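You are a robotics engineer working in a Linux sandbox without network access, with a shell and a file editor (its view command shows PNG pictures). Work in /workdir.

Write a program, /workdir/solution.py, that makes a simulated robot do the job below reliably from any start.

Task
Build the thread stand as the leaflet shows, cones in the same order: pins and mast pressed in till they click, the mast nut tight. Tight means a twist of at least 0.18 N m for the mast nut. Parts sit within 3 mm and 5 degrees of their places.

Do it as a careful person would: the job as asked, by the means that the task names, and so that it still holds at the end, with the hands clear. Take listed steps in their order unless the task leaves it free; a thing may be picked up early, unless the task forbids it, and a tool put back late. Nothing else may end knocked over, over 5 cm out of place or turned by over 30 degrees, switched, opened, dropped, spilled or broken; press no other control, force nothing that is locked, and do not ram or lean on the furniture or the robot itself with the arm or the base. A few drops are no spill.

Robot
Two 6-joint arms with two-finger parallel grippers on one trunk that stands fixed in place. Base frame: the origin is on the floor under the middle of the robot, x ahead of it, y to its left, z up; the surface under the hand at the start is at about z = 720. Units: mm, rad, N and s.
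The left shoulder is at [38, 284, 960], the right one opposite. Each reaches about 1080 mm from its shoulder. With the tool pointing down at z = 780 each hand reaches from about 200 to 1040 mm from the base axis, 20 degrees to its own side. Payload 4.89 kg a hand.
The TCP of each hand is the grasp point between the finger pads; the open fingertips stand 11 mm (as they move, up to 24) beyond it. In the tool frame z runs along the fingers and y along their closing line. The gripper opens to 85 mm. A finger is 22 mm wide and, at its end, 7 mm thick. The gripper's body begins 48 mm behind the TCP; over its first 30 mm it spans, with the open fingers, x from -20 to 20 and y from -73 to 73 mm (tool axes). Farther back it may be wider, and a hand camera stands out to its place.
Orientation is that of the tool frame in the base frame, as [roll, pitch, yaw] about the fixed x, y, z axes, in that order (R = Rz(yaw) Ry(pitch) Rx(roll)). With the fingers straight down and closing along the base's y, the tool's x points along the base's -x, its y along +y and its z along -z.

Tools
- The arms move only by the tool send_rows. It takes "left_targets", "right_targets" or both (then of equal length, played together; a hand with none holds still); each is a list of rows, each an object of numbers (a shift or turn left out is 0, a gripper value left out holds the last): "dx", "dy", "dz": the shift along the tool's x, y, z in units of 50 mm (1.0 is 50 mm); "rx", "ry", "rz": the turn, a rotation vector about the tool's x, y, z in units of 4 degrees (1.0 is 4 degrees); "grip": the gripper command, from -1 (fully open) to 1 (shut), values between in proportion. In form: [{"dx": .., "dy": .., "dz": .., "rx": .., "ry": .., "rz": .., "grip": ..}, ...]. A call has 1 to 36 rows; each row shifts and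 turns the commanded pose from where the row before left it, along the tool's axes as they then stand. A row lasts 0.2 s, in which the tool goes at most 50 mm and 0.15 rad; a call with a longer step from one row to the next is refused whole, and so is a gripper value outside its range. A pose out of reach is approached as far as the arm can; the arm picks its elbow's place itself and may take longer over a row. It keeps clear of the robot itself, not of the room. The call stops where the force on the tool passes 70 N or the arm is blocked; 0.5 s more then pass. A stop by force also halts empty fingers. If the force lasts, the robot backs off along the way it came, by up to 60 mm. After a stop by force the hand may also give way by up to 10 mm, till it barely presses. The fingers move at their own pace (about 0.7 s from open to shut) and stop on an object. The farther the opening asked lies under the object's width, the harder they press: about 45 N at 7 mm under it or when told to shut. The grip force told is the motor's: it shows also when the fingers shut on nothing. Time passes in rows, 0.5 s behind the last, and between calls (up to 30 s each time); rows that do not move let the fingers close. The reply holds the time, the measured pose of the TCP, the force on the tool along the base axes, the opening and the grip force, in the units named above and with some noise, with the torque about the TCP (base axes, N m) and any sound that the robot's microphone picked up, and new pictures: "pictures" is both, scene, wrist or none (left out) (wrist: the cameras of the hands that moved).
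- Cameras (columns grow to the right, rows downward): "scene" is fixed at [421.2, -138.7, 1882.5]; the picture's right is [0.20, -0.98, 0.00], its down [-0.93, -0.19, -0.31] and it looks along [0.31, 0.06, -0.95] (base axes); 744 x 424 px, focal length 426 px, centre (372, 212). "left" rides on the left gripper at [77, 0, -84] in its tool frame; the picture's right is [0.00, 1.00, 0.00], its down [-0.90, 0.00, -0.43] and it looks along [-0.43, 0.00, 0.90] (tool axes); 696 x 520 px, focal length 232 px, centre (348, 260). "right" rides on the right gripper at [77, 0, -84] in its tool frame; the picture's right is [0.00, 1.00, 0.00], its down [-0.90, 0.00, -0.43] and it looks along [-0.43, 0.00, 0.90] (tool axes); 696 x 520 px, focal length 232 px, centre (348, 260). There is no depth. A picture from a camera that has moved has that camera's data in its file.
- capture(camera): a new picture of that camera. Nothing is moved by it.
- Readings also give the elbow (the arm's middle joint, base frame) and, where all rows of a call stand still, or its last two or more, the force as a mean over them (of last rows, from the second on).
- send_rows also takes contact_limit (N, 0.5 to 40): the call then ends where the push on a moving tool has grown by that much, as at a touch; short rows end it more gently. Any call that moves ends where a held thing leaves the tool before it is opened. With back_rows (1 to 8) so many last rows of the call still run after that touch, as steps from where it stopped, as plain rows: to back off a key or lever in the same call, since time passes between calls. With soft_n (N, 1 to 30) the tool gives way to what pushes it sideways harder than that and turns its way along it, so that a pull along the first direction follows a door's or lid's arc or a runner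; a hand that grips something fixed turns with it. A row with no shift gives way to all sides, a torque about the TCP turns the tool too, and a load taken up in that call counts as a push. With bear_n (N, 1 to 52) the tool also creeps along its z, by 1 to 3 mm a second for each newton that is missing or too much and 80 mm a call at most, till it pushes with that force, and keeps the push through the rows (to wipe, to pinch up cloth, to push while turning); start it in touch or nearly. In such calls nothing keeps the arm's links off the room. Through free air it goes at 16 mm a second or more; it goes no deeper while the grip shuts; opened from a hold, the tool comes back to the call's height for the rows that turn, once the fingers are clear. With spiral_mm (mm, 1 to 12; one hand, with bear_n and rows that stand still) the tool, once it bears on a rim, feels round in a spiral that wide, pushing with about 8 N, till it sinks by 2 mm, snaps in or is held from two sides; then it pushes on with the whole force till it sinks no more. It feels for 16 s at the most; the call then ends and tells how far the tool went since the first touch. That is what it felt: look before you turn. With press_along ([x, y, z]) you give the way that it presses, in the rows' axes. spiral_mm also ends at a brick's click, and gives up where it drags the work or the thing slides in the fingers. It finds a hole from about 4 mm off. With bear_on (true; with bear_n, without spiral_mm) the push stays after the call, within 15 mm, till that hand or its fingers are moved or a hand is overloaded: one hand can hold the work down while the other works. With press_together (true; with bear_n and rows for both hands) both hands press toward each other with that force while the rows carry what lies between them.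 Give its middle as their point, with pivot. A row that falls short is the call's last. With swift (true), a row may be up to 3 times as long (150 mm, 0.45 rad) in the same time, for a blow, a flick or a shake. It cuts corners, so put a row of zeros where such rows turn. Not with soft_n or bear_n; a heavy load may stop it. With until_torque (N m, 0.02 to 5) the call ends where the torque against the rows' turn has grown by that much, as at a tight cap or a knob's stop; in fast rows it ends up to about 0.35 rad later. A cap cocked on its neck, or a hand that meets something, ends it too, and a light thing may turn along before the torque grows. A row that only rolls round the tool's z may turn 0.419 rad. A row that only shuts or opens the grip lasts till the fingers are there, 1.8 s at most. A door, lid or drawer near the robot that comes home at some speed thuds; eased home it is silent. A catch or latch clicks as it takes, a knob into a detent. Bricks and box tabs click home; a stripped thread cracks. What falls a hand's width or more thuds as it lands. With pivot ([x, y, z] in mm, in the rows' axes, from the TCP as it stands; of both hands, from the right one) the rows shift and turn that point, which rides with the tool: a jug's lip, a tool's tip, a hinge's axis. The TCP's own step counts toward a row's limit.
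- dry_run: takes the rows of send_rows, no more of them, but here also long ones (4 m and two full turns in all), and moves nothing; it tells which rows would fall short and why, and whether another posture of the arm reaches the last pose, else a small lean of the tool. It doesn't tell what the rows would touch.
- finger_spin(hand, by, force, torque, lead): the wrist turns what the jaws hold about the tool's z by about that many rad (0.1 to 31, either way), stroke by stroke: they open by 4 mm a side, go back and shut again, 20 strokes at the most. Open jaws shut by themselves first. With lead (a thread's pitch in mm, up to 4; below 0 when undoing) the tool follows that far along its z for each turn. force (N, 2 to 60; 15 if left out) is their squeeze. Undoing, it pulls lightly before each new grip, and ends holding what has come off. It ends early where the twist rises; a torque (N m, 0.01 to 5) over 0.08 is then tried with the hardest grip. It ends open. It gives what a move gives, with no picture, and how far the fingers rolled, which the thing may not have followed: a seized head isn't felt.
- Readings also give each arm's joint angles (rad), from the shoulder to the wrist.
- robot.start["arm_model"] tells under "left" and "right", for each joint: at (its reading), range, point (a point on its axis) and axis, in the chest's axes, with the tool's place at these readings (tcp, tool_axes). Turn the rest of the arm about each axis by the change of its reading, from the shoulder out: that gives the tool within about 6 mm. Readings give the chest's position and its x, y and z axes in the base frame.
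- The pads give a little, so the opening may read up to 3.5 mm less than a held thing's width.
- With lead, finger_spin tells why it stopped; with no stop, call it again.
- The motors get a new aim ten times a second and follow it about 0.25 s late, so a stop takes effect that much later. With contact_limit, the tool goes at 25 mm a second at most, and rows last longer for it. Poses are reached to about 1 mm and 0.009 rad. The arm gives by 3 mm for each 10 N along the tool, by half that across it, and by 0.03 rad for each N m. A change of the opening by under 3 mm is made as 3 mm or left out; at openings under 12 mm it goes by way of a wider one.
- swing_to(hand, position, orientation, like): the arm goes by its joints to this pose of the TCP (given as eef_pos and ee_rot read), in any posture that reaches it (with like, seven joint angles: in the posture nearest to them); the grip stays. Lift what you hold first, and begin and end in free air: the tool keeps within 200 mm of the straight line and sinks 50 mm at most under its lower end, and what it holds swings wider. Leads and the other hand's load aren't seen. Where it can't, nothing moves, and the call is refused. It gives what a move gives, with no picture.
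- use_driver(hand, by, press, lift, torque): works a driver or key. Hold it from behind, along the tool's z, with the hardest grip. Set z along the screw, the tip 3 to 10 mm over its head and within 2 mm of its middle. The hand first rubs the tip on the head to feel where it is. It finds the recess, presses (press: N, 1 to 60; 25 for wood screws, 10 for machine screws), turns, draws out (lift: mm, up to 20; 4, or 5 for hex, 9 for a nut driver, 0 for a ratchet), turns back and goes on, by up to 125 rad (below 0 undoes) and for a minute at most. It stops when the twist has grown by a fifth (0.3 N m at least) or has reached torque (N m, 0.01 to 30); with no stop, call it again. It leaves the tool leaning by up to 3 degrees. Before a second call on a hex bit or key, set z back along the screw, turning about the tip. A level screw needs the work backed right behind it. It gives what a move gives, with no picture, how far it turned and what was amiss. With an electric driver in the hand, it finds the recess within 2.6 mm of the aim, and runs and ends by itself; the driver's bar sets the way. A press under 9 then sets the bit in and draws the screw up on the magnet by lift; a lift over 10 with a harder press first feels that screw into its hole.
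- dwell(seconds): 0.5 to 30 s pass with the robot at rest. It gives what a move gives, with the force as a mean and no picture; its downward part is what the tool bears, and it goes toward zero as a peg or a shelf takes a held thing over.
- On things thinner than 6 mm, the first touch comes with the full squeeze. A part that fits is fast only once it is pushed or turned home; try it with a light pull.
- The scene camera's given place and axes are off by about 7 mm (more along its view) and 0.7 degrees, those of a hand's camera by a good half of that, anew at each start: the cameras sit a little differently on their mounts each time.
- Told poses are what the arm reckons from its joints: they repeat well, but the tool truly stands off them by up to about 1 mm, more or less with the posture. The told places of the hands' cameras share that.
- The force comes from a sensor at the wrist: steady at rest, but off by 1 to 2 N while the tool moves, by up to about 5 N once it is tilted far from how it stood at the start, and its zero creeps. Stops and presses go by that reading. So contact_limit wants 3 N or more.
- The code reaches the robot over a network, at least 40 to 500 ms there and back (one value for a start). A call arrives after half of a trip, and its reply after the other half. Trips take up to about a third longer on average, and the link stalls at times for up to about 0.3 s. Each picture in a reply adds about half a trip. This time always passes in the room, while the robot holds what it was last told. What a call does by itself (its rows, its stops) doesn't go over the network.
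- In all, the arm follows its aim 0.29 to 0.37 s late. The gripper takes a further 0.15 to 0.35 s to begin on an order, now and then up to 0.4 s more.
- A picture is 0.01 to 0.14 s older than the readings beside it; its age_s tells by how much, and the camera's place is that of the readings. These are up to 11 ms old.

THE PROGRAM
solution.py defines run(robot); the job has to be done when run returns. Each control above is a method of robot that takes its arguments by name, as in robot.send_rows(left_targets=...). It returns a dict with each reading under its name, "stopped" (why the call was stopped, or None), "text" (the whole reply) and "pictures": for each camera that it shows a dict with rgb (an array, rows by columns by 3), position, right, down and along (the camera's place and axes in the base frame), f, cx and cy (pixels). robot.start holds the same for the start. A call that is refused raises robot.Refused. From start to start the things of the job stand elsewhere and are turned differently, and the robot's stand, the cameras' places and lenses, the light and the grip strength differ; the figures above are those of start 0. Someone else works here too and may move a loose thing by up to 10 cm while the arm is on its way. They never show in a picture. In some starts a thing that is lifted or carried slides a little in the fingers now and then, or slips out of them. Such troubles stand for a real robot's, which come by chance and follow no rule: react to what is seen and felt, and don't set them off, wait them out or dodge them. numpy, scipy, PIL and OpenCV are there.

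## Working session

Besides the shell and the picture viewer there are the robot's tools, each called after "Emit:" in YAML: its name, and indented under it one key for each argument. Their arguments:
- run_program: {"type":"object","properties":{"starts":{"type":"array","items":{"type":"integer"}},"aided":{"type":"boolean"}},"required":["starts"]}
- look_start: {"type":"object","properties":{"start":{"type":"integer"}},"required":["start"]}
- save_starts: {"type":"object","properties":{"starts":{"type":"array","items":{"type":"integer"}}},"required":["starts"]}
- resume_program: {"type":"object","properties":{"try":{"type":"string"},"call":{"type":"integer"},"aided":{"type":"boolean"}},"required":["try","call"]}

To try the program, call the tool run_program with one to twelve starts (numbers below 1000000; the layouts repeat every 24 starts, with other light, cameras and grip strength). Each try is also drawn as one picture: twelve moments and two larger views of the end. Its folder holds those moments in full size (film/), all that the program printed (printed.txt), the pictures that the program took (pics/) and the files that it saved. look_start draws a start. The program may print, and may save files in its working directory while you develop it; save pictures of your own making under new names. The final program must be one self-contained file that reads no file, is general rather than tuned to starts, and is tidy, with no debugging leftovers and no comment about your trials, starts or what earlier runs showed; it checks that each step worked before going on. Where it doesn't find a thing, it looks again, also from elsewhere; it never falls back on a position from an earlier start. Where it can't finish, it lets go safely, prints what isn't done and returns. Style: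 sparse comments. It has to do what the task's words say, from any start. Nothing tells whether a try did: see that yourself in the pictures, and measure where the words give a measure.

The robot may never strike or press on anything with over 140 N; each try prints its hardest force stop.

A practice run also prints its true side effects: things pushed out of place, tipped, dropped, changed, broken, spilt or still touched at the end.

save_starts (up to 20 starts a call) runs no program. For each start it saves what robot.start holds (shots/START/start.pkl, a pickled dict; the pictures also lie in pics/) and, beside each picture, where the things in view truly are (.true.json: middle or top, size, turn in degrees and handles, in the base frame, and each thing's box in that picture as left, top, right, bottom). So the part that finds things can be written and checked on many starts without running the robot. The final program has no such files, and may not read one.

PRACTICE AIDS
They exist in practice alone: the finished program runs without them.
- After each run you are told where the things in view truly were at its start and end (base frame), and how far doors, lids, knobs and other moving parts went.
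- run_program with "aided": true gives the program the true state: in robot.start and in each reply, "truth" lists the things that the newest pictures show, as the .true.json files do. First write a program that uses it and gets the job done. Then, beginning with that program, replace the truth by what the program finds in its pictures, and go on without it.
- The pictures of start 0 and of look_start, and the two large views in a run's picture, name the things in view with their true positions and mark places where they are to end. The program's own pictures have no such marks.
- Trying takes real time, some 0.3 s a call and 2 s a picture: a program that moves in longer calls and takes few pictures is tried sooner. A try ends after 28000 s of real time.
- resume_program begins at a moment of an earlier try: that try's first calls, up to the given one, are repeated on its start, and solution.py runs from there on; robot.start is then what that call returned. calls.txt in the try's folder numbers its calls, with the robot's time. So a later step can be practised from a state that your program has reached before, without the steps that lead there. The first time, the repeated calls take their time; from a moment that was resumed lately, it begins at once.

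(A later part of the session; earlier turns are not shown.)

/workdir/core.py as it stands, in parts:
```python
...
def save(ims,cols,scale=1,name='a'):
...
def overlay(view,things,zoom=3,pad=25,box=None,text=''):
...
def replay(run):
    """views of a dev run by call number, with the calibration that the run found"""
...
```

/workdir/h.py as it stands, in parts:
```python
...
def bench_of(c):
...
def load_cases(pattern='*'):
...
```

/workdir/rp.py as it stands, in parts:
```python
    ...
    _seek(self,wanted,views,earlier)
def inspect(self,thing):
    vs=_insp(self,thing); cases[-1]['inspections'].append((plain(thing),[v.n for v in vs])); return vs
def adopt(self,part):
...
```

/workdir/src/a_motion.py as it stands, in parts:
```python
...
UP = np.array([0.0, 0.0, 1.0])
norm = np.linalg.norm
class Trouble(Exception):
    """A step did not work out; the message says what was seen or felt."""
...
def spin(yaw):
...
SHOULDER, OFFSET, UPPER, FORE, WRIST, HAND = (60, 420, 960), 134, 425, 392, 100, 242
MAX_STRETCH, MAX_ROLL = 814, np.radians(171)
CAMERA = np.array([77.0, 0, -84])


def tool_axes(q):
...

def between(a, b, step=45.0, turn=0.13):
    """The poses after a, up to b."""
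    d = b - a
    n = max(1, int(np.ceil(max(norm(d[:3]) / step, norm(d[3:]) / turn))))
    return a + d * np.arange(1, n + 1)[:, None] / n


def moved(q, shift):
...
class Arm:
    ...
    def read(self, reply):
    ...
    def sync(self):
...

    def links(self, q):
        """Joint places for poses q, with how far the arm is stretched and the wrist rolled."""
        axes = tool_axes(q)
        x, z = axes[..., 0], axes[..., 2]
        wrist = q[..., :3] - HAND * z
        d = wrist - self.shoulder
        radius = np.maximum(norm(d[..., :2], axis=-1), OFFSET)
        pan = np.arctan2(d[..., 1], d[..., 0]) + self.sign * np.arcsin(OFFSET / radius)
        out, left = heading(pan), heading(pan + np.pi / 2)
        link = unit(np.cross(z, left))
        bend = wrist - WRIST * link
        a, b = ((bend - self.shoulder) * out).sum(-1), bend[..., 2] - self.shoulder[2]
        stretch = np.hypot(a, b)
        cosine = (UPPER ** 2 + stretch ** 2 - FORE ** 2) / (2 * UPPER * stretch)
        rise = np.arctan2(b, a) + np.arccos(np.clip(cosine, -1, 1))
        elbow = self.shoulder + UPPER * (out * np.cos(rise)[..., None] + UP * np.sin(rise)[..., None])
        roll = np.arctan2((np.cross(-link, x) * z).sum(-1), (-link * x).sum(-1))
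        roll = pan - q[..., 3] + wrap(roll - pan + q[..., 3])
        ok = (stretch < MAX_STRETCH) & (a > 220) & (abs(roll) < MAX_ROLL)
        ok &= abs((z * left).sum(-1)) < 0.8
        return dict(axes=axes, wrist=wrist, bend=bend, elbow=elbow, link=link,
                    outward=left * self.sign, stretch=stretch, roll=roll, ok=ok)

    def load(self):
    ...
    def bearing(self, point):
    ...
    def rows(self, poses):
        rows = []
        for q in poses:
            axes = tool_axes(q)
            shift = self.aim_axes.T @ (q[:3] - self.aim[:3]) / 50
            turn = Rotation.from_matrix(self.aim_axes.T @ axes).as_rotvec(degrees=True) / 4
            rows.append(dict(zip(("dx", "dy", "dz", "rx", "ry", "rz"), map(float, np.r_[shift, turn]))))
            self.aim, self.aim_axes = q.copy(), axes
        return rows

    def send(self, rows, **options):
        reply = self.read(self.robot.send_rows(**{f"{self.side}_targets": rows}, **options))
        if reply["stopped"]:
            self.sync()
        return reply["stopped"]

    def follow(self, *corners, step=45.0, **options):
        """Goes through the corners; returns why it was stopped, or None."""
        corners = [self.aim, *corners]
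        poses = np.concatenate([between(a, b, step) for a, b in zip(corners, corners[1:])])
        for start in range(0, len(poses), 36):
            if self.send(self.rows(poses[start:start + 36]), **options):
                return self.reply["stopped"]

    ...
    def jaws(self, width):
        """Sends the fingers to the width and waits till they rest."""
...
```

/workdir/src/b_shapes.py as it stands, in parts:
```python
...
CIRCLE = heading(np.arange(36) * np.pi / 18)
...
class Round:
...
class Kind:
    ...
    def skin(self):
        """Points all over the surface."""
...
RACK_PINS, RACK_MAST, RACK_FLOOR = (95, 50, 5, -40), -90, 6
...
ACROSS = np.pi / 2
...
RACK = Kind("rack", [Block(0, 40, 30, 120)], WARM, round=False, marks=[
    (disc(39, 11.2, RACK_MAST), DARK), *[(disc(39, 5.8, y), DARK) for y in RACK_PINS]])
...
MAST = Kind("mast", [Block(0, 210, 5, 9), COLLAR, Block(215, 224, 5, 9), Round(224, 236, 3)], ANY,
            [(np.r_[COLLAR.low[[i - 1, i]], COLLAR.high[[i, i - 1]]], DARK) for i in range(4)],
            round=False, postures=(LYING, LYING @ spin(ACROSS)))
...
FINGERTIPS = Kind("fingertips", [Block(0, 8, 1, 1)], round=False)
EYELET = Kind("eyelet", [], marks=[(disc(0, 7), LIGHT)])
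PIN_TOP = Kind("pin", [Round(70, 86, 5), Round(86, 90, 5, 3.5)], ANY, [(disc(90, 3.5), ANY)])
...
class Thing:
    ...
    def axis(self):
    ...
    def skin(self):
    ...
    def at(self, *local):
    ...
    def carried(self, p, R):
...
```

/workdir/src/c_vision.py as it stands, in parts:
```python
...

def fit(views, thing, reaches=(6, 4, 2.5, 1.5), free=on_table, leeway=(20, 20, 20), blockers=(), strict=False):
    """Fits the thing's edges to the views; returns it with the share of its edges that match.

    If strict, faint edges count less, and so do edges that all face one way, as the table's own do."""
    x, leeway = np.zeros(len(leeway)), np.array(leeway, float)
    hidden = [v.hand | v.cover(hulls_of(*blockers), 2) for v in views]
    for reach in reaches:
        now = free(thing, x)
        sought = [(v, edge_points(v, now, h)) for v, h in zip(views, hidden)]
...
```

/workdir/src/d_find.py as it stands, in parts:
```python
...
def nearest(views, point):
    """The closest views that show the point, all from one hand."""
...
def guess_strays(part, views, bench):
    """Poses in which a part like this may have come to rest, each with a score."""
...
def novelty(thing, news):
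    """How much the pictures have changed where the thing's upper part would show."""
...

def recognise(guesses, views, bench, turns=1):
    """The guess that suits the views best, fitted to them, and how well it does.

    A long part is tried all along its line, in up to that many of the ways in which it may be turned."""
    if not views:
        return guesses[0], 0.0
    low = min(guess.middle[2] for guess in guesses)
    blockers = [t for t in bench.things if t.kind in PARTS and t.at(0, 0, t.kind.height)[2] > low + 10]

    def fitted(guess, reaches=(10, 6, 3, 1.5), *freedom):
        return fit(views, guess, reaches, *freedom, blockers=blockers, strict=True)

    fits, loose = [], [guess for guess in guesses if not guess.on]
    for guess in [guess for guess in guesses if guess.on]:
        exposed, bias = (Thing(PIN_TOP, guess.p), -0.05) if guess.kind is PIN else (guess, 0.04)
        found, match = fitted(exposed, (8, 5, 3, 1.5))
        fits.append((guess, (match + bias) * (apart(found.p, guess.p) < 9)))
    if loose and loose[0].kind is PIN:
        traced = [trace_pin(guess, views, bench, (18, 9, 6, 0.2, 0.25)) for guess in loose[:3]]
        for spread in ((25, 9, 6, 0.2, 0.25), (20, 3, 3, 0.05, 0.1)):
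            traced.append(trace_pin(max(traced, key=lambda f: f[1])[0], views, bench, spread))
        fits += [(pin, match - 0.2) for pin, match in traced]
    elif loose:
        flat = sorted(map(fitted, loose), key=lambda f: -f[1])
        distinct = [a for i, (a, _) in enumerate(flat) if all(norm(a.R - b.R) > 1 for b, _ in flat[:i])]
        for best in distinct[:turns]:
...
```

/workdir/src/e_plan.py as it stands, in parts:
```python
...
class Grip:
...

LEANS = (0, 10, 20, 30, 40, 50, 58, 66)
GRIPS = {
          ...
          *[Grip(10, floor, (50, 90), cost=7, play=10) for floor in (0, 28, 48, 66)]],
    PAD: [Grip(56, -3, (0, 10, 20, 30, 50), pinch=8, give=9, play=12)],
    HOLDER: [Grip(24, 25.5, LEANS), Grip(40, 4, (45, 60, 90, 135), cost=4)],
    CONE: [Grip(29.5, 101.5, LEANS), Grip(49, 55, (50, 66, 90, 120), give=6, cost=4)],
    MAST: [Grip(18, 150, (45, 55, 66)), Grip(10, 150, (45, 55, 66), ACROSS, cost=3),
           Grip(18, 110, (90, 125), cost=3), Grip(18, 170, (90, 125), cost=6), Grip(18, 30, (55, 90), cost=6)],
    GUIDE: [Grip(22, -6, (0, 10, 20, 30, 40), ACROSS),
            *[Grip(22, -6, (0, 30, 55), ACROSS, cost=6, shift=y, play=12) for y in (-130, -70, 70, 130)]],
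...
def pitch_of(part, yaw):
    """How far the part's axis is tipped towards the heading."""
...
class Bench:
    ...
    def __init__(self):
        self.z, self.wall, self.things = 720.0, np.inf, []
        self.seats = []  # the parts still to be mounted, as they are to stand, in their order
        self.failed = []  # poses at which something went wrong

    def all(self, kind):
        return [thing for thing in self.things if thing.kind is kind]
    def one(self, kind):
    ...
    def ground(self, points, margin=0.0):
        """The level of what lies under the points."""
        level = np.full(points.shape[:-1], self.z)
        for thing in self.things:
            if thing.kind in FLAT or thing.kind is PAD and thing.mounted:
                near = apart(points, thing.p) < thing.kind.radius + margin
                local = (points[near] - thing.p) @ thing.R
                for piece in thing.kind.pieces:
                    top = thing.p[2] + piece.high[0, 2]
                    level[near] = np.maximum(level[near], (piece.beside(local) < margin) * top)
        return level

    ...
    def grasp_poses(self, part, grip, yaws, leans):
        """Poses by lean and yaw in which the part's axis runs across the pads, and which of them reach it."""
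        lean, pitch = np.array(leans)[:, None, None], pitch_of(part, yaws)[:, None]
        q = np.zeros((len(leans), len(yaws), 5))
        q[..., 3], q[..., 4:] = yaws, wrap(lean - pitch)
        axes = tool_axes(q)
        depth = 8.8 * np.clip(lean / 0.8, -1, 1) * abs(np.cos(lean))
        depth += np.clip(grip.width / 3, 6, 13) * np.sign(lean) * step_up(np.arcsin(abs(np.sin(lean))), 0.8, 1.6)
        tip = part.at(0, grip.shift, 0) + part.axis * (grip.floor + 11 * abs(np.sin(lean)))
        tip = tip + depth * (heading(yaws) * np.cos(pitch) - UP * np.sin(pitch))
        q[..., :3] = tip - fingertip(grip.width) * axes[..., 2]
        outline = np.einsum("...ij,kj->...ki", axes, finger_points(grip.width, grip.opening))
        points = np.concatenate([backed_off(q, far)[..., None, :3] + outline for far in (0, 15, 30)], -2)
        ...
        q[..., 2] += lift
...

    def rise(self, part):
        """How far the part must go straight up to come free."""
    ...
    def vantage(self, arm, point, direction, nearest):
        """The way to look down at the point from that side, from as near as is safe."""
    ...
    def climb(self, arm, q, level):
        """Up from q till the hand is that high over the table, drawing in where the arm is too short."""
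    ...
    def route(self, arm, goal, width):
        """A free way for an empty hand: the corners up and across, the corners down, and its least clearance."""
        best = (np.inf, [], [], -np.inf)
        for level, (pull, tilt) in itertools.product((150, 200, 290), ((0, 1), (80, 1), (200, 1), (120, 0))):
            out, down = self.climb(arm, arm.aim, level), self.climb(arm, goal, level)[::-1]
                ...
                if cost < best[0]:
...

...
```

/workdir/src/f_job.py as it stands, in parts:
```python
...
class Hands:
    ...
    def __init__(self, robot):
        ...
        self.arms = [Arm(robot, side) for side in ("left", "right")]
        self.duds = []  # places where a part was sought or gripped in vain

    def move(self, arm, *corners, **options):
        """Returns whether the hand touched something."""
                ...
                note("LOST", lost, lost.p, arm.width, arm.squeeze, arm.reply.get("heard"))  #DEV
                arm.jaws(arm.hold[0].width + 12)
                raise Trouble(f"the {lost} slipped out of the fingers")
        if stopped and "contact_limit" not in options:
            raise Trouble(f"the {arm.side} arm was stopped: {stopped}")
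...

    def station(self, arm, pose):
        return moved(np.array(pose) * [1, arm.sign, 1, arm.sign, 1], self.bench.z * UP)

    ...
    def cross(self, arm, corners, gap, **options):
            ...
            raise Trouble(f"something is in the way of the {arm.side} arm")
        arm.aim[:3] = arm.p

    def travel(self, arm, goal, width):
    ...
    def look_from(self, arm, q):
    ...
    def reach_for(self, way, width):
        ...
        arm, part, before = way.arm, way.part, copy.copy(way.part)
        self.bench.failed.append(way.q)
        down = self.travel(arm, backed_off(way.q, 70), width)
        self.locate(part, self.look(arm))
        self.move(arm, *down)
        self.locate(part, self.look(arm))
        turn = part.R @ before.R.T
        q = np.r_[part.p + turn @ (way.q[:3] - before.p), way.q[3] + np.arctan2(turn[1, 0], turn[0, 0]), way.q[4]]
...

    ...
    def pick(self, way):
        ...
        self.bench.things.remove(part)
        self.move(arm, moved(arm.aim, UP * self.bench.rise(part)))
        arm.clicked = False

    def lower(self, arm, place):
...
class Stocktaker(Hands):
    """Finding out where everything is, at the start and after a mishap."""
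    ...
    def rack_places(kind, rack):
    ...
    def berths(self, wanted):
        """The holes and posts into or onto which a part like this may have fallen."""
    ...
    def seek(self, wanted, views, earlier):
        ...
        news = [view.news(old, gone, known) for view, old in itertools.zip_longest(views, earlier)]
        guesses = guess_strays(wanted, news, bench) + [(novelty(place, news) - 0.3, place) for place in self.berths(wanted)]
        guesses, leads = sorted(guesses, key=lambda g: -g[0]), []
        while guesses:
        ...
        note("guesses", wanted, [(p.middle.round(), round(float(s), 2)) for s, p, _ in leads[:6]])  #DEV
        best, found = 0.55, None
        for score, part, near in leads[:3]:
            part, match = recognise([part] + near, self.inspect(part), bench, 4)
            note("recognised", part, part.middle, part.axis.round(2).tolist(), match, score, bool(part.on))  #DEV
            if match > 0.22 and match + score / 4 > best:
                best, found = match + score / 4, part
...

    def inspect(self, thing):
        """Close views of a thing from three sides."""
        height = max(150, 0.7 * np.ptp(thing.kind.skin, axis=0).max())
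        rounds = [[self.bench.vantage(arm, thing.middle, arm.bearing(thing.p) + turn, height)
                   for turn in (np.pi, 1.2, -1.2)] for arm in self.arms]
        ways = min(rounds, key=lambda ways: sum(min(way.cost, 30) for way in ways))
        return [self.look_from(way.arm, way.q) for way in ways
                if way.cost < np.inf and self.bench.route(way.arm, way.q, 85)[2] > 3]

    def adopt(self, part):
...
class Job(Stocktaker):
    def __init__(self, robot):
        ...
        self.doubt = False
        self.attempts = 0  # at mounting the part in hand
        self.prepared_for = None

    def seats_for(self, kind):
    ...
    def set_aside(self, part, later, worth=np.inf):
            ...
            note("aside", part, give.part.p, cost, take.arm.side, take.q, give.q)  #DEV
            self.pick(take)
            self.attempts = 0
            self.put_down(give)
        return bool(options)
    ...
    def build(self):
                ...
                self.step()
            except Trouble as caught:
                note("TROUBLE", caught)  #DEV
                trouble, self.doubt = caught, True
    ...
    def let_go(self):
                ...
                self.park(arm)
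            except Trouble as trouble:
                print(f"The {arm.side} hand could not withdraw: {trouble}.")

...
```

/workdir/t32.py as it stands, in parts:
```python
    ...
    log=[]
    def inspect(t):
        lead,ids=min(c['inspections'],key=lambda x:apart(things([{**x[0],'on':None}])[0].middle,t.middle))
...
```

```bash
cd /workdir && python - <<'E'
import re
def sub(f,a,b,n=1):
    s=open(f).read(); assert s.count(a)==n,(f,a,s.count(a)); open(f,'w').write(s.replace(a,b))
A,B,C,D,E_,F=[f'src/{x}.py' for x in 'a_motion b_shapes c_vision d_find e_plan f_job'.split()]
# downward speed, rotation clip, refusals
sub(A,'''MAX_STRETCH, MAX_ROLL = 814, np.radians(171)
''','''MAX_STRETCH, MAX_ROLL = 814, np.radians(171)
MAX_TURN, MAX_SINK = 0.145, 12  # in one row; sinking is slow so that an unforeseen touch stays light
''')
sub(A,'''def between(a, b, step=45.0, turn=0.13):
    """The poses after a, up to b."""
    d = b - a
    n = max(1, int(np.ceil(max(norm(d[:3]) / step, norm(d[3:]) / turn))))
''','''def between(a, b, step=45.0, turn=0.13, sink=np.inf):
    """The poses after a, up to b."""
    d = b - a
    n = max(1, int(np.ceil(max(norm(d[:3]) / step, norm(d[3:]) / turn, -d[2] / sink))))
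''')
sub(A,'''            axes = tool_axes(q)
            shift = self.aim_axes.T @ (q[:3] - self.aim[:3]) / 50
            turn = Rotation.from_matrix(self.aim_axes.T @ axes).as_rotvec(degrees=True) / 4
            rows.append(dict(zip(("dx", "dy", "dz", "rx", "ry", "rz"), map(float, np.r_[shift, turn]))))
            self.aim, self.aim_axes = q.copy(), axes
''','''            shift = self.aim_axes.T @ (q[:3] - self.aim[:3])
            turn = Rotation.from_matrix(self.aim_axes.T @ tool_axes(q)).as_rotvec()
            turn *= MAX_TURN / max(norm(turn), MAX_TURN)
            values = np.r_[shift / 50, np.degrees(turn) / 4]
            rows.append(dict(zip(("dx", "dy", "dz", "rx", "ry", "rz"), map(float, values))))
            self.aim, self.aim_axes = q.copy(), self.aim_axes @ Rotation.from_rotvec(turn).as_matrix()
''')
sub(A,'''        reply = self.read(self.robot.send_rows(**{f"{self.side}_targets": rows}, **options))
        if reply["stopped"]:
''','''        try:
            reply = self.read(self.robot.send_rows(**{f"{self.side}_targets": rows}, **options))
        except self.robot.Refused:
            self.sync()
            raise
        if reply["stopped"]:
''')
sub(A,'''between(a, b, step) for a, b in zip(corners, corners[1:])])
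        for start''','''between(a, b, step, sink=MAX_SINK) for a, b in zip(corners, corners[1:])])
        for start''')
sub(A,'''    def links(self, q):''','''    def anchor(self):
        """Reckons further moves from where the hand stands, not from where it was sent."""
        self.aim[:3] = self.p

    def links(self, q):''')
sub(F,'''        arm.aim[:3] = arm.p
''','''        arm.anchor()
''')
sub(F,'''        self.move(arm, *down)
        self.locate''','''        self.move(arm, *down)
        arm.anchor()
        self.locate''')
sub(F,'''            except Trouble as caught:
''','''            except (Trouble, self.robot.Refused) as caught:
''')
sub(F,'''            except Trouble as trouble:
''','''            except (Trouble, self.robot.Refused) as trouble:
''')
# loss handling
sub(F,'''                arm.jaws(arm.hold[0].width + 12)
                raise Trouble(f"the {lost} slipped out of the fingers")
''','''                arm.jaws(arm.hold[0].opening)
                self.ascend(arm)
                raise Trouble(f"the {lost} slipped out of the fingers")
        if arm.held and "left the tool" in str(stopped) and len(corners) == 1:  # it only slid
            return self.move(arm, *corners, **options)
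''')
sub(F,'''    def station(self, arm, pose):''','''    def ascend(self, arm):
        """Straight up, till the hand is over anything that may stand on the table."""
        self.move(arm, *self.bench.climb(arm, arm.aim, HEADROOM))

    def station(self, arm, pose):''')
sub(E_,'''LEANS = (0, 10''','''HEADROOM = 290
LEANS = (0, 10''')
sub(E_,'''(150, 200, 290)''','''(150, 200, HEADROOM)''')
# click and attempts
sub(F,'''        self.move(arm, moved(arm.aim, UP * self.bench.rise(part)))
        arm.clicked = False
''','''        self.attempts = 0
        self.move(arm, moved(arm.aim, self.bench.rise(part) * (part.axis if part.on else UP)))
''')
sub(F,'''        self.duds = []  # places where a part was sought or gripped in vain
''','''        self.duds = []  # places where a part was sought or gripped in vain
        self.attempts = 0  # at mounting the part in hand
''')
sub(F,'''        self.attempts = 0  # at mounting the part in hand
        self.prepared_for''','''        self.prepared_for''')
sub(F,'''            self.pick(take)
            self.attempts = 0
''','''            self.pick(take)
''')
sub(F,'''        self.pick(take)
        self.attempts = 0
''','''        self.pick(take)
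''')
sub(F,'''        bench.failed.append(way.q)
        try:
''','''        bench.failed.append(way.q)
        arm.clicked = False
        try:
''')
sub(E_,'pinch=8, give=9','pinch=8, give=11')
# leaning mast
sub(E_,'''    MAST: [Grip(18, 150, (45, 55, 66)), Grip(10, 150, (45, 55, 66), ACROSS, cost=3),
           Grip(18, 110''','''    MAST: [Grip(18, 150, (45, 55, 66), play=46), Grip(18, 150, (45, 55, 66), cost=2),
           Grip(10, 150, (45, 55, 66), ACROSS, cost=3), Grip(18, 110''')
sub(E_,'''(90, 125), cost=3), Grip(18, 170, (90, 125), cost=6), Grip(18, 30''','''(90, 125), cost=3),
           Grip(18, 170, (90, 125), cost=6), Grip(18, 30''')
sub(B,'''EYELET = ''','''SHEAF = Kind("leaning mast", [Round(0, 236, 12, 45)])
EYELET = ''')
sub(C,'''def fit(views''','''def in_hole(thing, x):
    """Free to lean and turn in a wide hole."""
    pivot, turn = thing.at(0, 0, 17), Rotation.from_rotvec(thing.R @ x / 100).as_matrix()
    return thing.carried(pivot - turn @ pivot, turn)


def fit(views''')
sub(D,'''    fits, loose = [], [guess for guess in guesses if not guess.on]
    for guess in [guess for guess in guesses if guess.on]:
        exposed''','''    fits, loose = [], [guess for guess in guesses if not guess.on]
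    for guess in [guess for guess in guesses if guess.on]:
        if guess.kind is MAST and guess.on.kind is RACK:
            fits.append(racked_mast(guess.on, fitted))
            continue
        exposed''')
sub(D,'''def recognise(''','''def racked_mast(rack, fitted):
    """The mast as it leans in the rack. A lean towards its narrow sides is left out: the jaws will right that."""
    upright = Thing(MAST, rack.at(0, RACK_MAST, RACK_FLOOR), rack.R)
    leans = [np.zeros(3), *CIRCLE[::6] * [5, 8, 0], *CIRCLE[::3] * [9, 15, 0]]
    found, match = max((fitted(in_hole(upright, lean), (10, 6, 3, 1.5), in_hole, (5, 5, 5)) for lean in leans),
                       key=lambda f: f[1])
    upright.R = spin(found.yaw)
    mast = in_hole(upright, np.array([0, 100 * pitch_of(found, found.yaw), 0]))
    mast.on = rack
    return mast, match + 0.04


def recognise(''')
# suspects as obstacles
sub(E_,'''        self.failed = []  # poses at which something went wrong
''','''        self.failed = []  # poses at which something went wrong
        self.suspects = []  # where a lost part may be
''')
sub(E_,'''        for thing in self.things:
            near = ((centres''','''        for thing in self.things + self.suspects:
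            near = ((centres''')
sub(F,'''        guesses = guess_strays(wanted, news, bench) + [(novelty(place, news) - 0.3, place) for place in self.berths(wanted)]
''','''        berths = self.berths(wanted)
        guesses = guess_strays(wanted, news, bench) + [(novelty(place, news) - 0.3, place) for place in berths]
''')
sub(F,'''        best, found = 0.55, None
        for score, part, near in leads[:3]:
            part, match = recognise([part] + near, self.inspect(part), bench, 4)
''','''        suspects = [lead[1] for lead in leads[:5]] + [Thing(SHEAF, t.p) if t.kind is MAST else t for t in berths]
        best, found = 0.55, None
        for score, part, near in leads[:3]:
            part, match = recognise([part] + near, self.inspect(part, suspects), bench, 4)
''')
sub(F,'''match > 0.22 and''','''match > 0.37 - 0.05 * self.futile and''')
sub(F,'''    def inspect(self, thing):
        """Close views of a thing from three sides."""
        height = max(150, 0.7 * np.ptp(thing.kind.skin, axis=0).max())
        rounds = [[self.bench.vantage(arm, thing.middle, arm.bearing(thing.p) + turn, height)
                   for turn in (np.pi, 1.2, -1.2)] for arm in self.arms]
        ways = min(rounds, key=lambda ways: sum(min(way.cost, 30) for way in ways))
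        return [self.look_from(way.arm, way.q) for way in ways
                if way.cost < np.inf and self.bench.route(way.arm, way.q, 85)[2] > 3]
''','''    def inspect(self, thing, suspects):
        """Close views of a thing from three sides."""
        bench, height = self.bench, max(150, 0.7 * np.ptp(thing.kind.skin, axis=0).max())
        bench.suspects = suspects
        try:
            rounds = [[bench.vantage(arm, thing.middle, arm.bearing(thing.p) + turn, height)
                       for turn in (np.pi, 1.2, -1.2)] for arm in self.arms]
            ways = min(rounds, key=lambda ways: sum(min(way.cost, 30) for way in ways))
            views = [self.look_from(way.arm, way.q) for way in ways
                     if way.cost < np.inf and bench.route(way.arm, way.q, 85)[2] > 3]
        finally:
            bench.suspects = []
        self.ascend(ways[0].arm)
        return views
''')
E
sed -i 's/def inspect(t):/def inspect(t,*_):/' t32.py; sed -i 's/def inspect(self,thing):/def inspect(self,thing,*a):/; s/vs=_insp(self,thing);/vs=_insp(self,thing,*a);/' rp.py
cat > t51.py <<'E'
from h import *
import core
cv2.setNumThreads(1)
ims=[]
for k,c,L,view in load_cases('025_start135'):
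    b=bench_of(c); views=[view(i) for i in c['views']]; rack=b.one(RACK)
    berth=Stocktaker.rack_places(MAST,rack)[0]
    near=nearest(views,berth.middle); t0=time.time()
    fs=[]
    def fitted(g,r,*f):
        x=fit(near,g,r,*f,strict=True); fs.append(x); return x
    m,match=racked_mast(rack,fitted); fs.sort(key=lambda f:-f[1])
    print(k,c['n'],len(c['earlier']),round(match,2),m.axis.round(3).tolist(),[(f.axis[:2].round(3).tolist(),round(f.yaw,2),round(float(x),2)) for f,x in fs[:4]],time.time()-t0)
    for v in near: ims.append(overlay(v,[fs[0][0]],360,pad=30,text=str(k)))
save(ims,4)
E
OMP_NUM_THREADS=1 python t51.py
```

```text
0 274 12 0.56 [0.057, 0.017, 0.998] [([0.055, 0.023], np.float64(0.28), 0.52), ([0.057, 0.02], np.float64(0.36), 0.51), ([-0.002, 0.004], np.float64(0.06), 0.46), ([-0.085, -0.014], np.float64(-0.03), 0.44)] 0.8406929969787598
1 501 12 0.36 [0.1, 0.017, 0.995] [([0.094, 0.052], np.float64(0.17), 0.32), ([-0.017, 0.142], np.float64(0.05), 0.31), ([0.017, -0.151], np.float64(-0.44), 0.29), ([0.183, 0.007], np.float64(0.06), 0.28)] 0.7222833633422852
2 554 0 0.71 [0.097, 0.017, 0.995] [([0.09, 0.053], np.float64(0.17), 0.67), ([0.088, 0.053], np.float64(0.13), 0.63), ([0.086, 0.074], np.float64(0.13), 0.56), ([0.079, 0.038], np.float64(-0.05), 0.47)] 0.70625901222229
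3 622 12 0.61 [-0.099, -0.019, 0.995] [([-0.095, -0.044], np.float64(0.19), 0.57), ([-0.095, -0.044], np.float64(0.19), 0.57), ([-0.095, -0.044], np.float64(0.19), 0.57), ([-0.092, -0.051], np.float64(0.4), 0.33)] 0.8666880130767822
```

View /workdir/v/a.png

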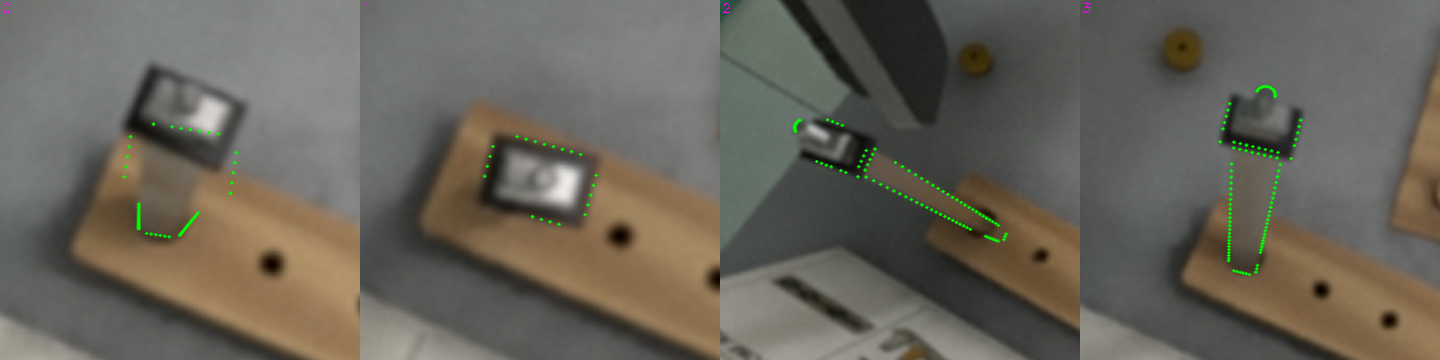

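```bash
cd /workdir && cat x_resume.py resume.json; (OMP_NUM_THREADS=1 timeout 550 python t8.py 0 13 2>&1 | tail -12 | cut -c1-220)
```

```text
import json, pickle, glob
CFG=json.load(open('/workdir/resume.json'))
class Done(Exception): pass
def run(robot):
    global REC; robot=REC=dev.Rec(robot)
    d=f"/workdir/runs/{CFG['run']}"; c=pickle.load(open(f"/workdir/cases/{CFG['run']}.pkl",'rb'))[CFG['case']]; L=dev.log(d)
    cal=pickle.load(open(d+'/cal.pkl','rb')); pickle.dump(cal,open('cal.pkl','wb'))
    job=Job(robot); b=job.bench; K={k.name:k for k in FLAT+PARTS+(LEAFLET,)}
    def things(ds,pool=None):
        out=[Thing(K[x['kind']],x['p'].copy(),x['R'].copy(),x['colour'],None,x['mounted']) for x in ds]
        for t,x in zip(out,ds):
            if x['on']: t.on=next(o for o in (pool or out) if o.kind.name==x['on'])
        return out
    b.z,b.wall=c['z'],c['wall']; b.things=things(c['things']); b.seats=things(c['seats'],b.things); job.base=b.one(BASE); job.stock=things(c['stock'])
    for a in job.arms: a.camera_fix,a.table,a.table_colour=cal[a.side]
    def view(i):
        side=L[i][1]['camera']; a=[a for a in job.arms if a.side==side][0]; now=a.reply
        a.read(next(L[k][2] for k in range(i-1,0,-1) if L[k][0]!='capture')); v=View(dev.pic(L[i][2]['pictures'][side]),a); a.read(now); return v
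    job.views=[view(i) for i in c['earlier']]; first=[[view(i) for i in c['views']]]; survey=job.survey
    job.survey=lambda *a: first.pop() if first else survey(*a)
    job.doubt=True; job.prepared_for=b.seats[0].kind; stop=len(b.seats)-CFG.get('parts',1); step=job.step; t0=robot.start['clock']
    def stepped():
        if len(b.seats)<=stop or REC.clock>t0+CFG.get('limit',700): raise Done
        step()
    job.step=stepped
    try: print(job.build())
    except Done: print('stopped',len(b.seats)-stop)
    job.let_go()
{"run":"020_start102","case":6,"parts":1,"limit":420}
 0 (n10 h50-75 g27 0s) pir0/1 (n16 h50-75 g26 0s) pir0/1 (n12 h50-75 g29 0s) pir0/1 (n13 h50-75 g25 0s) pir20/2 (n11 h63-136 g33 0s) par0/5 (n18 h62-135 g30 0s) par0/5 (n13 h63-135 g26 0s) par0/5 (n13 h62-135 g29 0s) par
13 (n10 h50-75 g32 0s) pir0/1 (n18 h50-75 g26 0s) pir0/1 (n13 h50-75 g27 0s) pir0/1 (n14 h50-75 g24 0s) pir20/2 (n7 h110-136 g32 0s) par0/5 (n21 h61-135 g26 0s) par0/5 (n15 h62-135 g26 0s) par0/5 (n14 h62-135 g24 0s) par
```

```bash
cd /workdir && echo '{"run":"025_start135","case":1,"parts":3,"limit":900}' > resume.json && python build.py x_resume.py && python -c "import ast;ast.parse(open('solution.py').read())" && cat t8.py | head -40; (OMP_NUM_THREADS=1 nohup python t8.py 0 3 7 13 19 23 > t8.log 2>&1 &)
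```

```text
from core import *
import sys
from multiprocessing import Pool
W=pickle.load(open('worlds.pkl','rb'))
start=dev.log(11)[0][2]
def job(i):
    w=W[i]; j=Job(FakeRobot(start)); b=j.bench; T=lambda k,n:[Thing(k,p.copy(),R,c) for p,R,c in w[n]]
    b.z=w['base'][0][0][2]; b.put(j.base,T(BASE,'base')[0])
    b.things=[j.base]+T(RACK,'rack')+T(LEAFLET,'leaflet')+T(GUIDE,'guide')+T(PAD,'pad')[:4]+T(HOLDER,'holder')[:4]+T(NUT,'nut')[:1]
    leaf=b.one(LEAFLET); b.wall=1115; g=b.one(GUIDE)
    b.things+=[c for c in T(CONE,'cone') if leaf.distance(c.p)>20][:4]+pad_board(b.all(PAD),b.z)
    b.things+=[Thing(CRADLE,g.at(0,0,-18),g.R)]+[Thing(TRESTLE,g.at(0,y,-18),g.R) for y in (-82,82)]
    r=b.one(RACK); b.things+=j.rack_places(PIN,r)+j.rack_places(MAST,r)
    arms,V,_=calibrated(24+i); j.views=V['left'][:4]+V['right'][:4]; j.stock=[1]
    return j
def sim(i):
    j=job(i); b=j.bench; out=[]; t0=time.time(); gaps=[]
    def at(arm,q): arm.q=q.copy(); arm.aim=q.copy(); arm.p=q[:3].copy(); arm.R=tool_axes(q)
    def route(arm,goal,w):
        if arm.held:
            t=time.time(); c,gap=b.low_route(arm,goal); h=[arm.held.carried(q[:3],tool_axes(q)).to_world(arm.held.kind.skin)[:,2].min()-b.z for q in c]
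            out.append(f'(n{len(c)} h{np.median(h):.0f}-{max(h):.0f} g{gap:.0f} {time.time()-t:.0f}s)')
        else: a,d,gap=b.route(arm,goal,w)
        gaps.append(gap); at(arm,goal)
        if gap<5: out.append(f'GAP{gap:.0f}')
    def pick(way):
        arm=way.arm; 
        for o in j.arms:
            if o is not arm and o.aim[2]<1050: route(o,j.station(o,HOME),o.width)
        arm.width=way.hold[0].opening; route(arm,backed_off(way.q,70),arm.width); at(arm,way.q); arm.width=way.hold[0].width
        arm.held,arm.hold=as_held(way.part,way.hold[0],arm),way.hold; b.things.remove(way.part); at(arm,moved(way.q,UP*b.rise(way.part))); j.c=way.cost
    def put(way,h):
        arm=way.arm; route(arm,holding(arm,way.part,way.q[3],h),arm.width); q=holding(arm,way.part,way.q[3],0); arm.held=None; arm.width+=12; at(arm,withdrawn(q,b.way_out(way.part)))
    def put_down(way): put(way,20); b.things.append(way.part); out.append(f'[{way.part.kind.name}>{way.part.p[:2].round()} {j.c+way.cost:.0f}]')
    def mount(arm):
        way=cheapest(w for s in b.seats if str(s)==str(arm.held) for w in b.ways(arm,s,[arm.hold],True))
        put(way,SEATS[way.part.kind].hover); b.fill(way.part); out.append(f'{way.part.kind.name[:2]}{arm.side[0]}{np.degrees(way.q[4]):.0f}/{j.c+way.cost:.0f}')
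    j.pick,j.put_down,j.mount=pick,put_down,mount
    j.grasp=lambda way:out.append('DRAG'); j.move=lambda *a,**k:None; j.review=lambda:None
    for a in j.arms: a.table=720; a.jaws=lambda w:None; at(a,j.station(a,HOME))
```

Emit:
resume_program:
  try: "025_start135"
  call: 501

```text
start 135: the program ran to its end; ended at 1941 s after 339 calls; force stops 0; side effects: none; picture: runs/026_start135/film.png
truly, at the start (base frame, mm): felt pad middle [718.0, -285.0, 741.0], turned 8.0 degrees; cone holder middle [873.0, 482.0, 740.0], turned 52.0 degrees; brown thread cone middle [613.0, 280.0, 778.0], turned 49.0 degrees; felt pad middle [730.0, -374.0, 741.0], turned 8.0 degrees; cone holder middle [666.0, 177.0, 740.0], turned 18.0 degrees; blue thread cone middle [749.0, 236.0, 778.0], turned -30.0 degrees; felt pad middle [803.0, -274.0, 741.0], turned 8.0 degrees; cone holder middle [633.0, -118.0, 740.0], turned 174.0 degrees; yellow thread cone middle [848.0, 311.0, 778.0], turned -71.0 degrees; felt pad middle [815.0, -363.0, 741.0], turned 8.0 degrees; cone holder middle [1031.0, 92.0, 740.0], turned -56.0 degrees; white thread cone middle [943.0, 337.0, 778.0], turned -78.0 degrees; thread guide middle [710.0, -52.0, 743.0], turned -87.0 degrees; spool pin middle [913.0, -284.0, 771.0], turned 1.0 degrees; spool pin middle [914.0, -329.0, 771.0], turned 1.0 degrees; spool pin middle [915.0, -374.0, 771.0], turned 1.0 degrees
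truly, at the end (base frame, mm): felt pad middle [797.0, 26.0, 741.0], turned 52.0 degrees; brown thread cone middle [798.0, 105.0, 803.0], turned 40.0 degrees; felt pad middle [797.0, -165.0, 741.0], turned 22.0 degrees; blue thread cone middle [798.0, 25.0, 803.0], turned -43.0 degrees; felt pad middle [797.0, 105.0, 741.0], turned 34.0 degrees; yellow thread cone middle [795.0, -86.0, 803.0], turned -98.0 degrees; felt pad middle [796.0, -85.0, 741.0], turned 66.0 degrees; white thread cone middle [797.0, -164.0, 803.0], turned -111.0 degrees; thread guide middle [710.0, -52.0, 743.0], turned -87.0 degrees; mast middle [927.0, -465.0, 844.0], turned -78.0 degrees; mast nut middle [802.0, -568.0, 728.0], turned 119.0 degrees
stopped 3
```

```bash
cd /workdir; cut -c1-330 runs/026_start135/notes.txt | head -60; cut -c1-100 t8.log; grep -o "ma[lr][0-9-]*/[0-9]*\|GAP[-0-9]*" t8.log | tr '\n' ' '
```

```text
0 t0 guesses mast [(array([ 928., -469.,  844.]), 1.51), (array([829., -83., 750.]), 1.06), (array([828.,  24., 750.]), 0.98), (array([835.,  43., 754.]), 0.84), (array([ 831., -231.,  746.]), 0.64), (array([ 870., -134.,  742.]), 0.61)]
11 t909 recognised mast [ 929.8 -471.   843.3] [0.11, -0.01, 0.99] 0.31 1.51 True
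22 t945 recognised mast [834.7 -82.4 749. ] [-0.0, -1.0, 0.02] 0.25 1.06 False
33 t987 recognised mast [829.3  24.5 750. ] [-0.0, 1.0, 0.0] 0.21 0.98 False
59 t1042 guesses mast [(array([ 950., -386.,  731.]), 1.3), (array([776.,  29., 749.]), 1.22), (array([ 987., -264.,  731.]), 1.14), (array([ 987., -452.,  731.]), 1.07), (array([ 989., -359.,  731.]), 1.03), (array([1135., -656.,  731.]), 1.0)]
69 t1094 recognised mast [ 969.3 -384.6  731. ] [0.01, -1.0, 0.02] 0.18 1.30 False
79 t1131 recognised mast [759.5  15.2 748.9] [-0.01, -1.0, 0.02] 0.16 1.22 False
90 t1178 recognised mast [ 989.1 -222.2  731. ] [-0.03, -1.0, 0.02] 0.23 1.14 False
90 t1178 TROUBLE the mast was not found
128 t1252 guesses mast [(array([ 928., -469.,  843.]), 0.97), (array([828., -82., 750.]), 0.97), (array([830.,  23., 748.]), 0.95), (array([ 832., -228.,  746.]), 0.64), (array([ 951., -138.,  742.]), 0.61), (array([ 813., -105.,  747.]), 0.52)]
139 t1310 recognised mast [ 929.8 -471.8  843.3] [0.11, -0.01, 0.99] 0.27 0.97 True
150 t1346 recognised mast [ 817.1 -108.6  750. ] [0.0, -1.0, 0.0] 0.27 0.97 False
162 t1386 recognised mast [832.7 -77.6 748.4] [-0.0, -1.0, 0.03] 0.29 0.95 False
187 t1438 guesses mast [(array([ 951., -374.,  727.]), 1.13), (array([ 987., -452.,  731.]), 1.1), (array([763.,  22., 749.]), 1.06), (array([ 988., -264.,  734.]), 1.05), (array([764., -87., 745.]), 0.96), (array([1149., -642.,  731.]), 0.95)]
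198 t1498 recognised mast [ 946.  -365.1  727. ] [-0.08, 1.0, 0.02] 0.15 1.13 False
209 t1536 recognised mast [ 992.3 -386.5  731. ] [0.04, -1.0, 0.02] 0.23 1.10 False
220 t1570 recognised mast [763.8  15.1 744.9] [0.01, 1.0, 0.02] 0.28 1.06 False
220 t1570 TROUBLE the mast was not found
257 t1641 guesses mast [(array([837., -82., 754.]), 0.77), (array([826.,  73., 742.]), 0.72), (array([825.,   6., 750.]), 0.67), (array([ 941., -135.,  742.]), 0.65), (array([ 928., -469.,  843.]), 0.61), (array([ 835., -202.,  750.]), 0.6)]
269 t1704 recognised mast [832.8 -99.8 754. ] [0.0, -1.0, 0.0] 0.24 0.77 False
280 t1738 recognised mast [804.9  -1.8 742.4] [-0.22, -0.96, 0.15] 0.30 0.72 False
291 t1771 recognised mast [ 826.2 -105.7  750. ] [-0.01, -1.0, 0.0] 0.32 0.67 False
316 t1824 guesses mast [(array([ 980., -353.,  731.]), 1.05), (array([1136., -656.,  731.]), 1.05), (array([758., -91., 745.]), 0.92), (array([758., -69., 749.]), 0.84), (array([ 991., -517.,  731.]), 0.81), (array([833., -31., 749.]), 0.8)]
323 t1880 recognised mast [ 962.8 -258.4  731. ] [0.09, 1.0, 0.02] 0.12 1.05 False
327 t1894 recognised mast [1115.2 -570.1  727. ] [-0.15, 0.99, 0.02] 0.08 1.05 False
338 t1928 recognised mast [757.1 -65.1 745. ] [-0.15, -0.99, 0.02] 0.16 0.92 False
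 0 (n10 h50-75 g27 0s) pir0/1 (n16 h50-75 g26 0s) pir0/1 (n12 h50-75 g29 0s) pir0/1 (n13 h50-75 g25 
 3 (n10 h50-75 g32 0s) pir0/1 (n18 h50-75 g24 0s) pir0/1 (n13 h50-75 g27 0s) pir0/1 (n14 h50-75 g25 
 7 (n9 h50-75 g28 0s) pir0/1 (n16 h50-75 g24 0s) pir0/1 (n10 h50-75 g27 0s) pir0/1 (n21 h50-75 g25 0
13 (n10 h50-75 g32 0s) pir0/1 (n18 h50-75 g26 0s) pir0/1 (n13 h50-75 g27 0s) pir0/1 (n14 h50-75 g24 
19 (n8 h50-75 g32 0s) pir0/1 (n15 h50-75 g32 0s) pir0/1 (n18 h50-75 g28 0s) pir0/1 (n13 h50-75 g24 0
23 DRAG (n9 h65-68 g27 0s) [guide>[ 631. -130.] 5] (n9 h50-75 g29 0s) pir20/2 (n13 h50-75 g31 0s) pi
mar45/3 mar45/3 mar45/3 mar45/3 mar45/3 mar45/3 
```

```bash
cd /workdir && cat core.py | sed -n 1,80p; cat > t52.py <<'E'
from h import *
cv2.setNumThreads(1)
c=pickle.load(open('cases/025_start135.pkl','rb'))[1]; b=bench_of(c); rack=b.one(RACK)
L,view,z=replay('026_start135'); ims=[]
for lo,hi in ((1,11),(129,139)):
    vs=[view(i) for i in range(lo,hi) if L[i][0]=='capture']; fs=[]
    def fitted(g,r,*f):
        x=fit(vs,g,r,*f,strict=True); fs.append(x); return x
    m,match=racked_mast(rack,fitted); fs.sort(key=lambda f:-f[1])
    print(round(match,2),[(f.axis[:2].round(3).tolist(),round(float(f.yaw),2),round(float(x),2)) for f,x in fs[:6]],[(v.eye-m.middle).round() for v in vs])
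    for v in vs: ims.append(overlay(v,[fs[0][0]],400,pad=30))
save(ims,3)
E
OMP_NUM_THREADS=1 python t52.py
```

```text
import glob as _g
for _f in sorted(_g.glob('/workdir/src/[a-y]_*.py')): exec(compile(open(_f).read(),_f,'exec'))
note=lambda *a: None
np.set_printoptions(suppress=True,precision=2,linewidth=170)
import dev, data, glob, pickle, time
from mont import mont
class FakeRobot:
    def __init__(s,start): s.start=start
def load_survey(start):
    L=dev.log(glob.glob(f'/workdir/runs/01[123]_start{start}')[0])
    arms={s:Arm(FakeRobot(L[0][2]),s) for s in ('left','right')}; V={'left':[],'right':[]}
    for name,kw,rep in L[1:]:
        if name=='send_rows':
            for s in arms:
                if s+'_targets' in kw: arms[s].read(rep)
        elif kw['camera'] in arms: V[kw['camera']].append(View(dev.pic(rep['pictures'][kw['camera']]),arms[kw['camera']]))
    return arms,V,L[0][2]['truth']+[t for _,_,r in L[1:] for t in r.get('truth',[])]
def save(ims,cols,scale=1,name='a'):
    mont([np.ascontiguousarray(np.clip(i if i.ndim==3 else np.dstack([i]*3),0,255).astype(np.uint8)[...,::-1]) for i in ims],cols,f'/workdir/v/{name}.png',scale)
def overlay(view,things,zoom=3,pad=25,box=None,text=''):
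    pts=[]
    for t in things:
        e=edge_points(view,t,view.hand); pts.append(view.project(t.to_world(e[:,0])))
    pts=np.concatenate(pts) if pts else np.zeros((0,2))
    if box is None:
        c=(pts.min(0)+pts.max(0))/2 if len(pts) else view.project(things[0].p); h=(np.ptp(pts,axis=0).max()/2+pad) if len(pts) else 60
    else: c,h=np.array(box[:2]),box[2]
    S=zoom if zoom>20 else int(2*h*zoom); k=S/(2*h)
    M=np.array([[-k,0,S/2+k*c[0]],[0,-k,S/2+k*c[1]]])
    im=cv2.warpAffine(np.clip(view.rgb,0,255).astype(np.uint8),M,(S,S),flags=cv2.INTER_CUBIC)
    for p in pts@M[:,:2].T+M[:,2]: cv2.circle(im,(int(p[0]*8),int(p[1]*8)),8,(0,255,0),-1,cv2.LINE_AA,3)
    cv2.putText(im,text,(2,12),0,0.42,(255,0,255),1)
    return im
def calibrated(s):
    arms,V,T=load_survey(s); cal=pickle.load(open('/workdir/cal.pkl','rb'))
    for side,a in arms.items():
        a.camera_fix,a.table,a.table_colour=cal[s,side]; a.table=getattr(a,"table",None) or 720
        for v in V[side]: v.refresh()
    T=list({(t['name'],round(t['centre'][0]),round(t['centre'][1])):t for t in T}.values())
    return arms,V,T
class _A: pass
def old(path,width=85):
    rep=pickle.load(open('/workdir/runs/'+path+'.pkl','rb')); side,p=list(rep['pictures'].items())[0]
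    a=_A(); a.held=None; a.camera_fix=np.load('/workdir/fix_l.npy' if side=='left' else '/workdir/fix_c.npy'); a.table=getattr(a,"table",None) or 720; a.width=width
    M=np.array([p['right'],p['down'],p['along']]); a.R=M.T@np.array([[0,1,0],[-.9,0,-.43],[-.43,0,.9]]); a.p=np.array(p['position'])-a.R@[77,0,-84]
    a.table_colour=np.full(3,140.); v=View(p,a); P=Plan((700,0),(250,500),10).level(720); a.table_colour=np.median(v.sample(v.rgb,P)[v.shows(P)],0)
    return v
def replay(run):
    """views of a dev run by call number, with the calibration that the run found"""
    L=dev.log(run if '/' in str(run) else glob.glob(f'/workdir/runs/{run}*')[0])
    arms={s:Arm(FakeRobot(L[0][2]),s) for s in ('left','right')}; V={}; lazy={}
    import copy
    for i,(name,kw,rep) in enumerate(L[1:],1):
        if name!='capture':
            for s in arms:
                if s+'_eef_pos' in rep: arms[s].read(rep)
        elif kw['camera'] in arms: lazy[i]=(rep['pictures'][kw['camera']],copy.copy(arms[kw['camera']]))
    cf=dev.rundir(run if '/' in str(run) else glob.glob(f'/workdir/runs/{run}*')[0])+'/cal.pkl'
    import os
    if os.path.exists(cf): cal=pickle.load(open(cf,'rb'))
    else:
        cal={}
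        for s,a in arms.items():
            ids=[i for i in lazy if lazy[i][1].side==s][:10]; vs=[]
            for i in ids: v=View(dev.pic(lazy[i][0]),lazy[i][1]); v.arm=a; vs.append(v)
            P=Plan((700,0),(250,400),10).level(720); a.table_colour=np.median([np.median(v.sample(v.rgb,P)[v.shows(P)],0) for v in vs[:4]],0)
            fix,z=calibrate(vs[4:],find_guide(vs[:4],Plan(),738)); cal[s]=(fix,z-28,a.table_colour)
        pickle.dump(cal,open(cf,'wb'))
    def view(i):
        p,a=lazy[i]; a.camera_fix,a.table,a.table_colour=cal[a.side]; a.table=getattr(a,"table",None) or 720
        return View(dev.pic(p),a)
    return L,view,np.mean([c[1] for c in cal.values()])
0.31 [([0.115, 0.045], -0.05, 0.27), ([0.066, -0.013], 0.39, 0.19), ([0.076, 0.037], -0.05, 0.18), ([-0.134, 0.044], 0.1, 0.17), ([0.003, 0.05], 0.02, 0.16), ([-0.065, 0.026], -0.03, 0.15)] [array([-72.,   4., 160.]), array([ 31.,  70., 160.]), array([ 22., -68., 160.])]
0.27 [([0.117, 0.045], -0.08, 0.23), ([0.076, 0.038], -0.07, 0.21), ([0.069, -0.009], 0.38, 0.17), ([-0.067, 0.025], -0.07, 0.16), ([0.003, 0.049], 0.07, 0.15), ([-0.006, -0.092], 0.13, 0.15)] [array([-74.,   6., 160.]), array([ 31.,  71., 160.]), array([ 21., -66., 160.])]
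```

View /workdir/v/a.png

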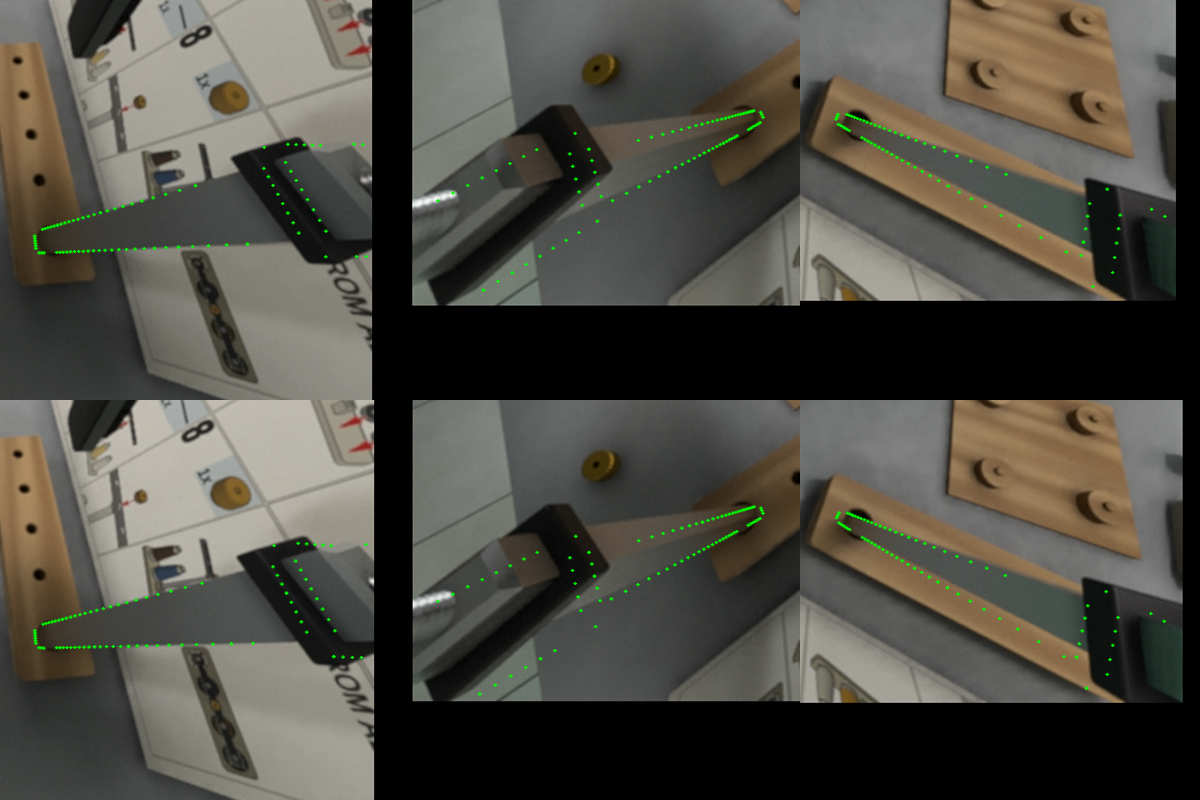

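```bash
cd /workdir && python - <<'E'
def sub(f,a,b,n=1):
    s=open(f).read(); assert s.count(a)==n,(f,a,s.count(a)); open(f,'w').write(s.replace(a,b))
F='src/f_job.py'; D='src/d_find.py'
sub(F,'''max(150, 0.7 * np.ptp(thing.kind.skin, axis=0).max())''','''max(150, 0.7 * np.ptp(thing.kind.skin, axis=0).max(), 1.25 * np.ptp(thing.skin[:, 2]))''')
sub(D,'''(10, 6, 3, 1.5), in_hole''','''(14, 9, 6, 3, 1.5), in_hole''')
E
echo '{"run":"025_start135","case":1,"parts":1,"limit":260}' > resume.json && python build.py x_resume.py; OMP_NUM_THREADS=1 python t51.py | cut -c1-200
```

```text
0 274 12 0.6 [0.051, 0.026, 0.998] [([0.055, 0.019], np.float64(0.47), 0.56), ([0.056, 0.018], np.float64(0.53), 0.55), ([-0.004, 0.004], np.float64(0.03), 0.54), ([-0.005, 0.004], np.float64(0.03), 0
1 501 12 0.37 [0.101, 0.021, 0.995] [([0.094, 0.052], np.float64(0.21), 0.33), ([0.094, 0.052], np.float64(0.21), 0.33), ([0.094, 0.052], np.float64(0.21), 0.33), ([0.093, 0.052], np.float64(0.24), 0.
2 554 0 0.61 [0.095, 0.013, 0.995] [([0.086, 0.074], np.float64(0.13), 0.57), ([0.086, 0.074], np.float64(0.13), 0.56), ([0.08, 0.071], np.float64(-0.05), 0.52), ([0.089, -0.027], np.float64(0.15), 0.
3 622 12 0.61 [-0.099, -0.019, 0.995] [([-0.095, -0.044], np.float64(0.19), 0.57), ([-0.095, -0.044], np.float64(0.19), 0.57), ([-0.095, -0.044], np.float64(0.19), 0.57), ([-0.095, -0.044], np.float64
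```

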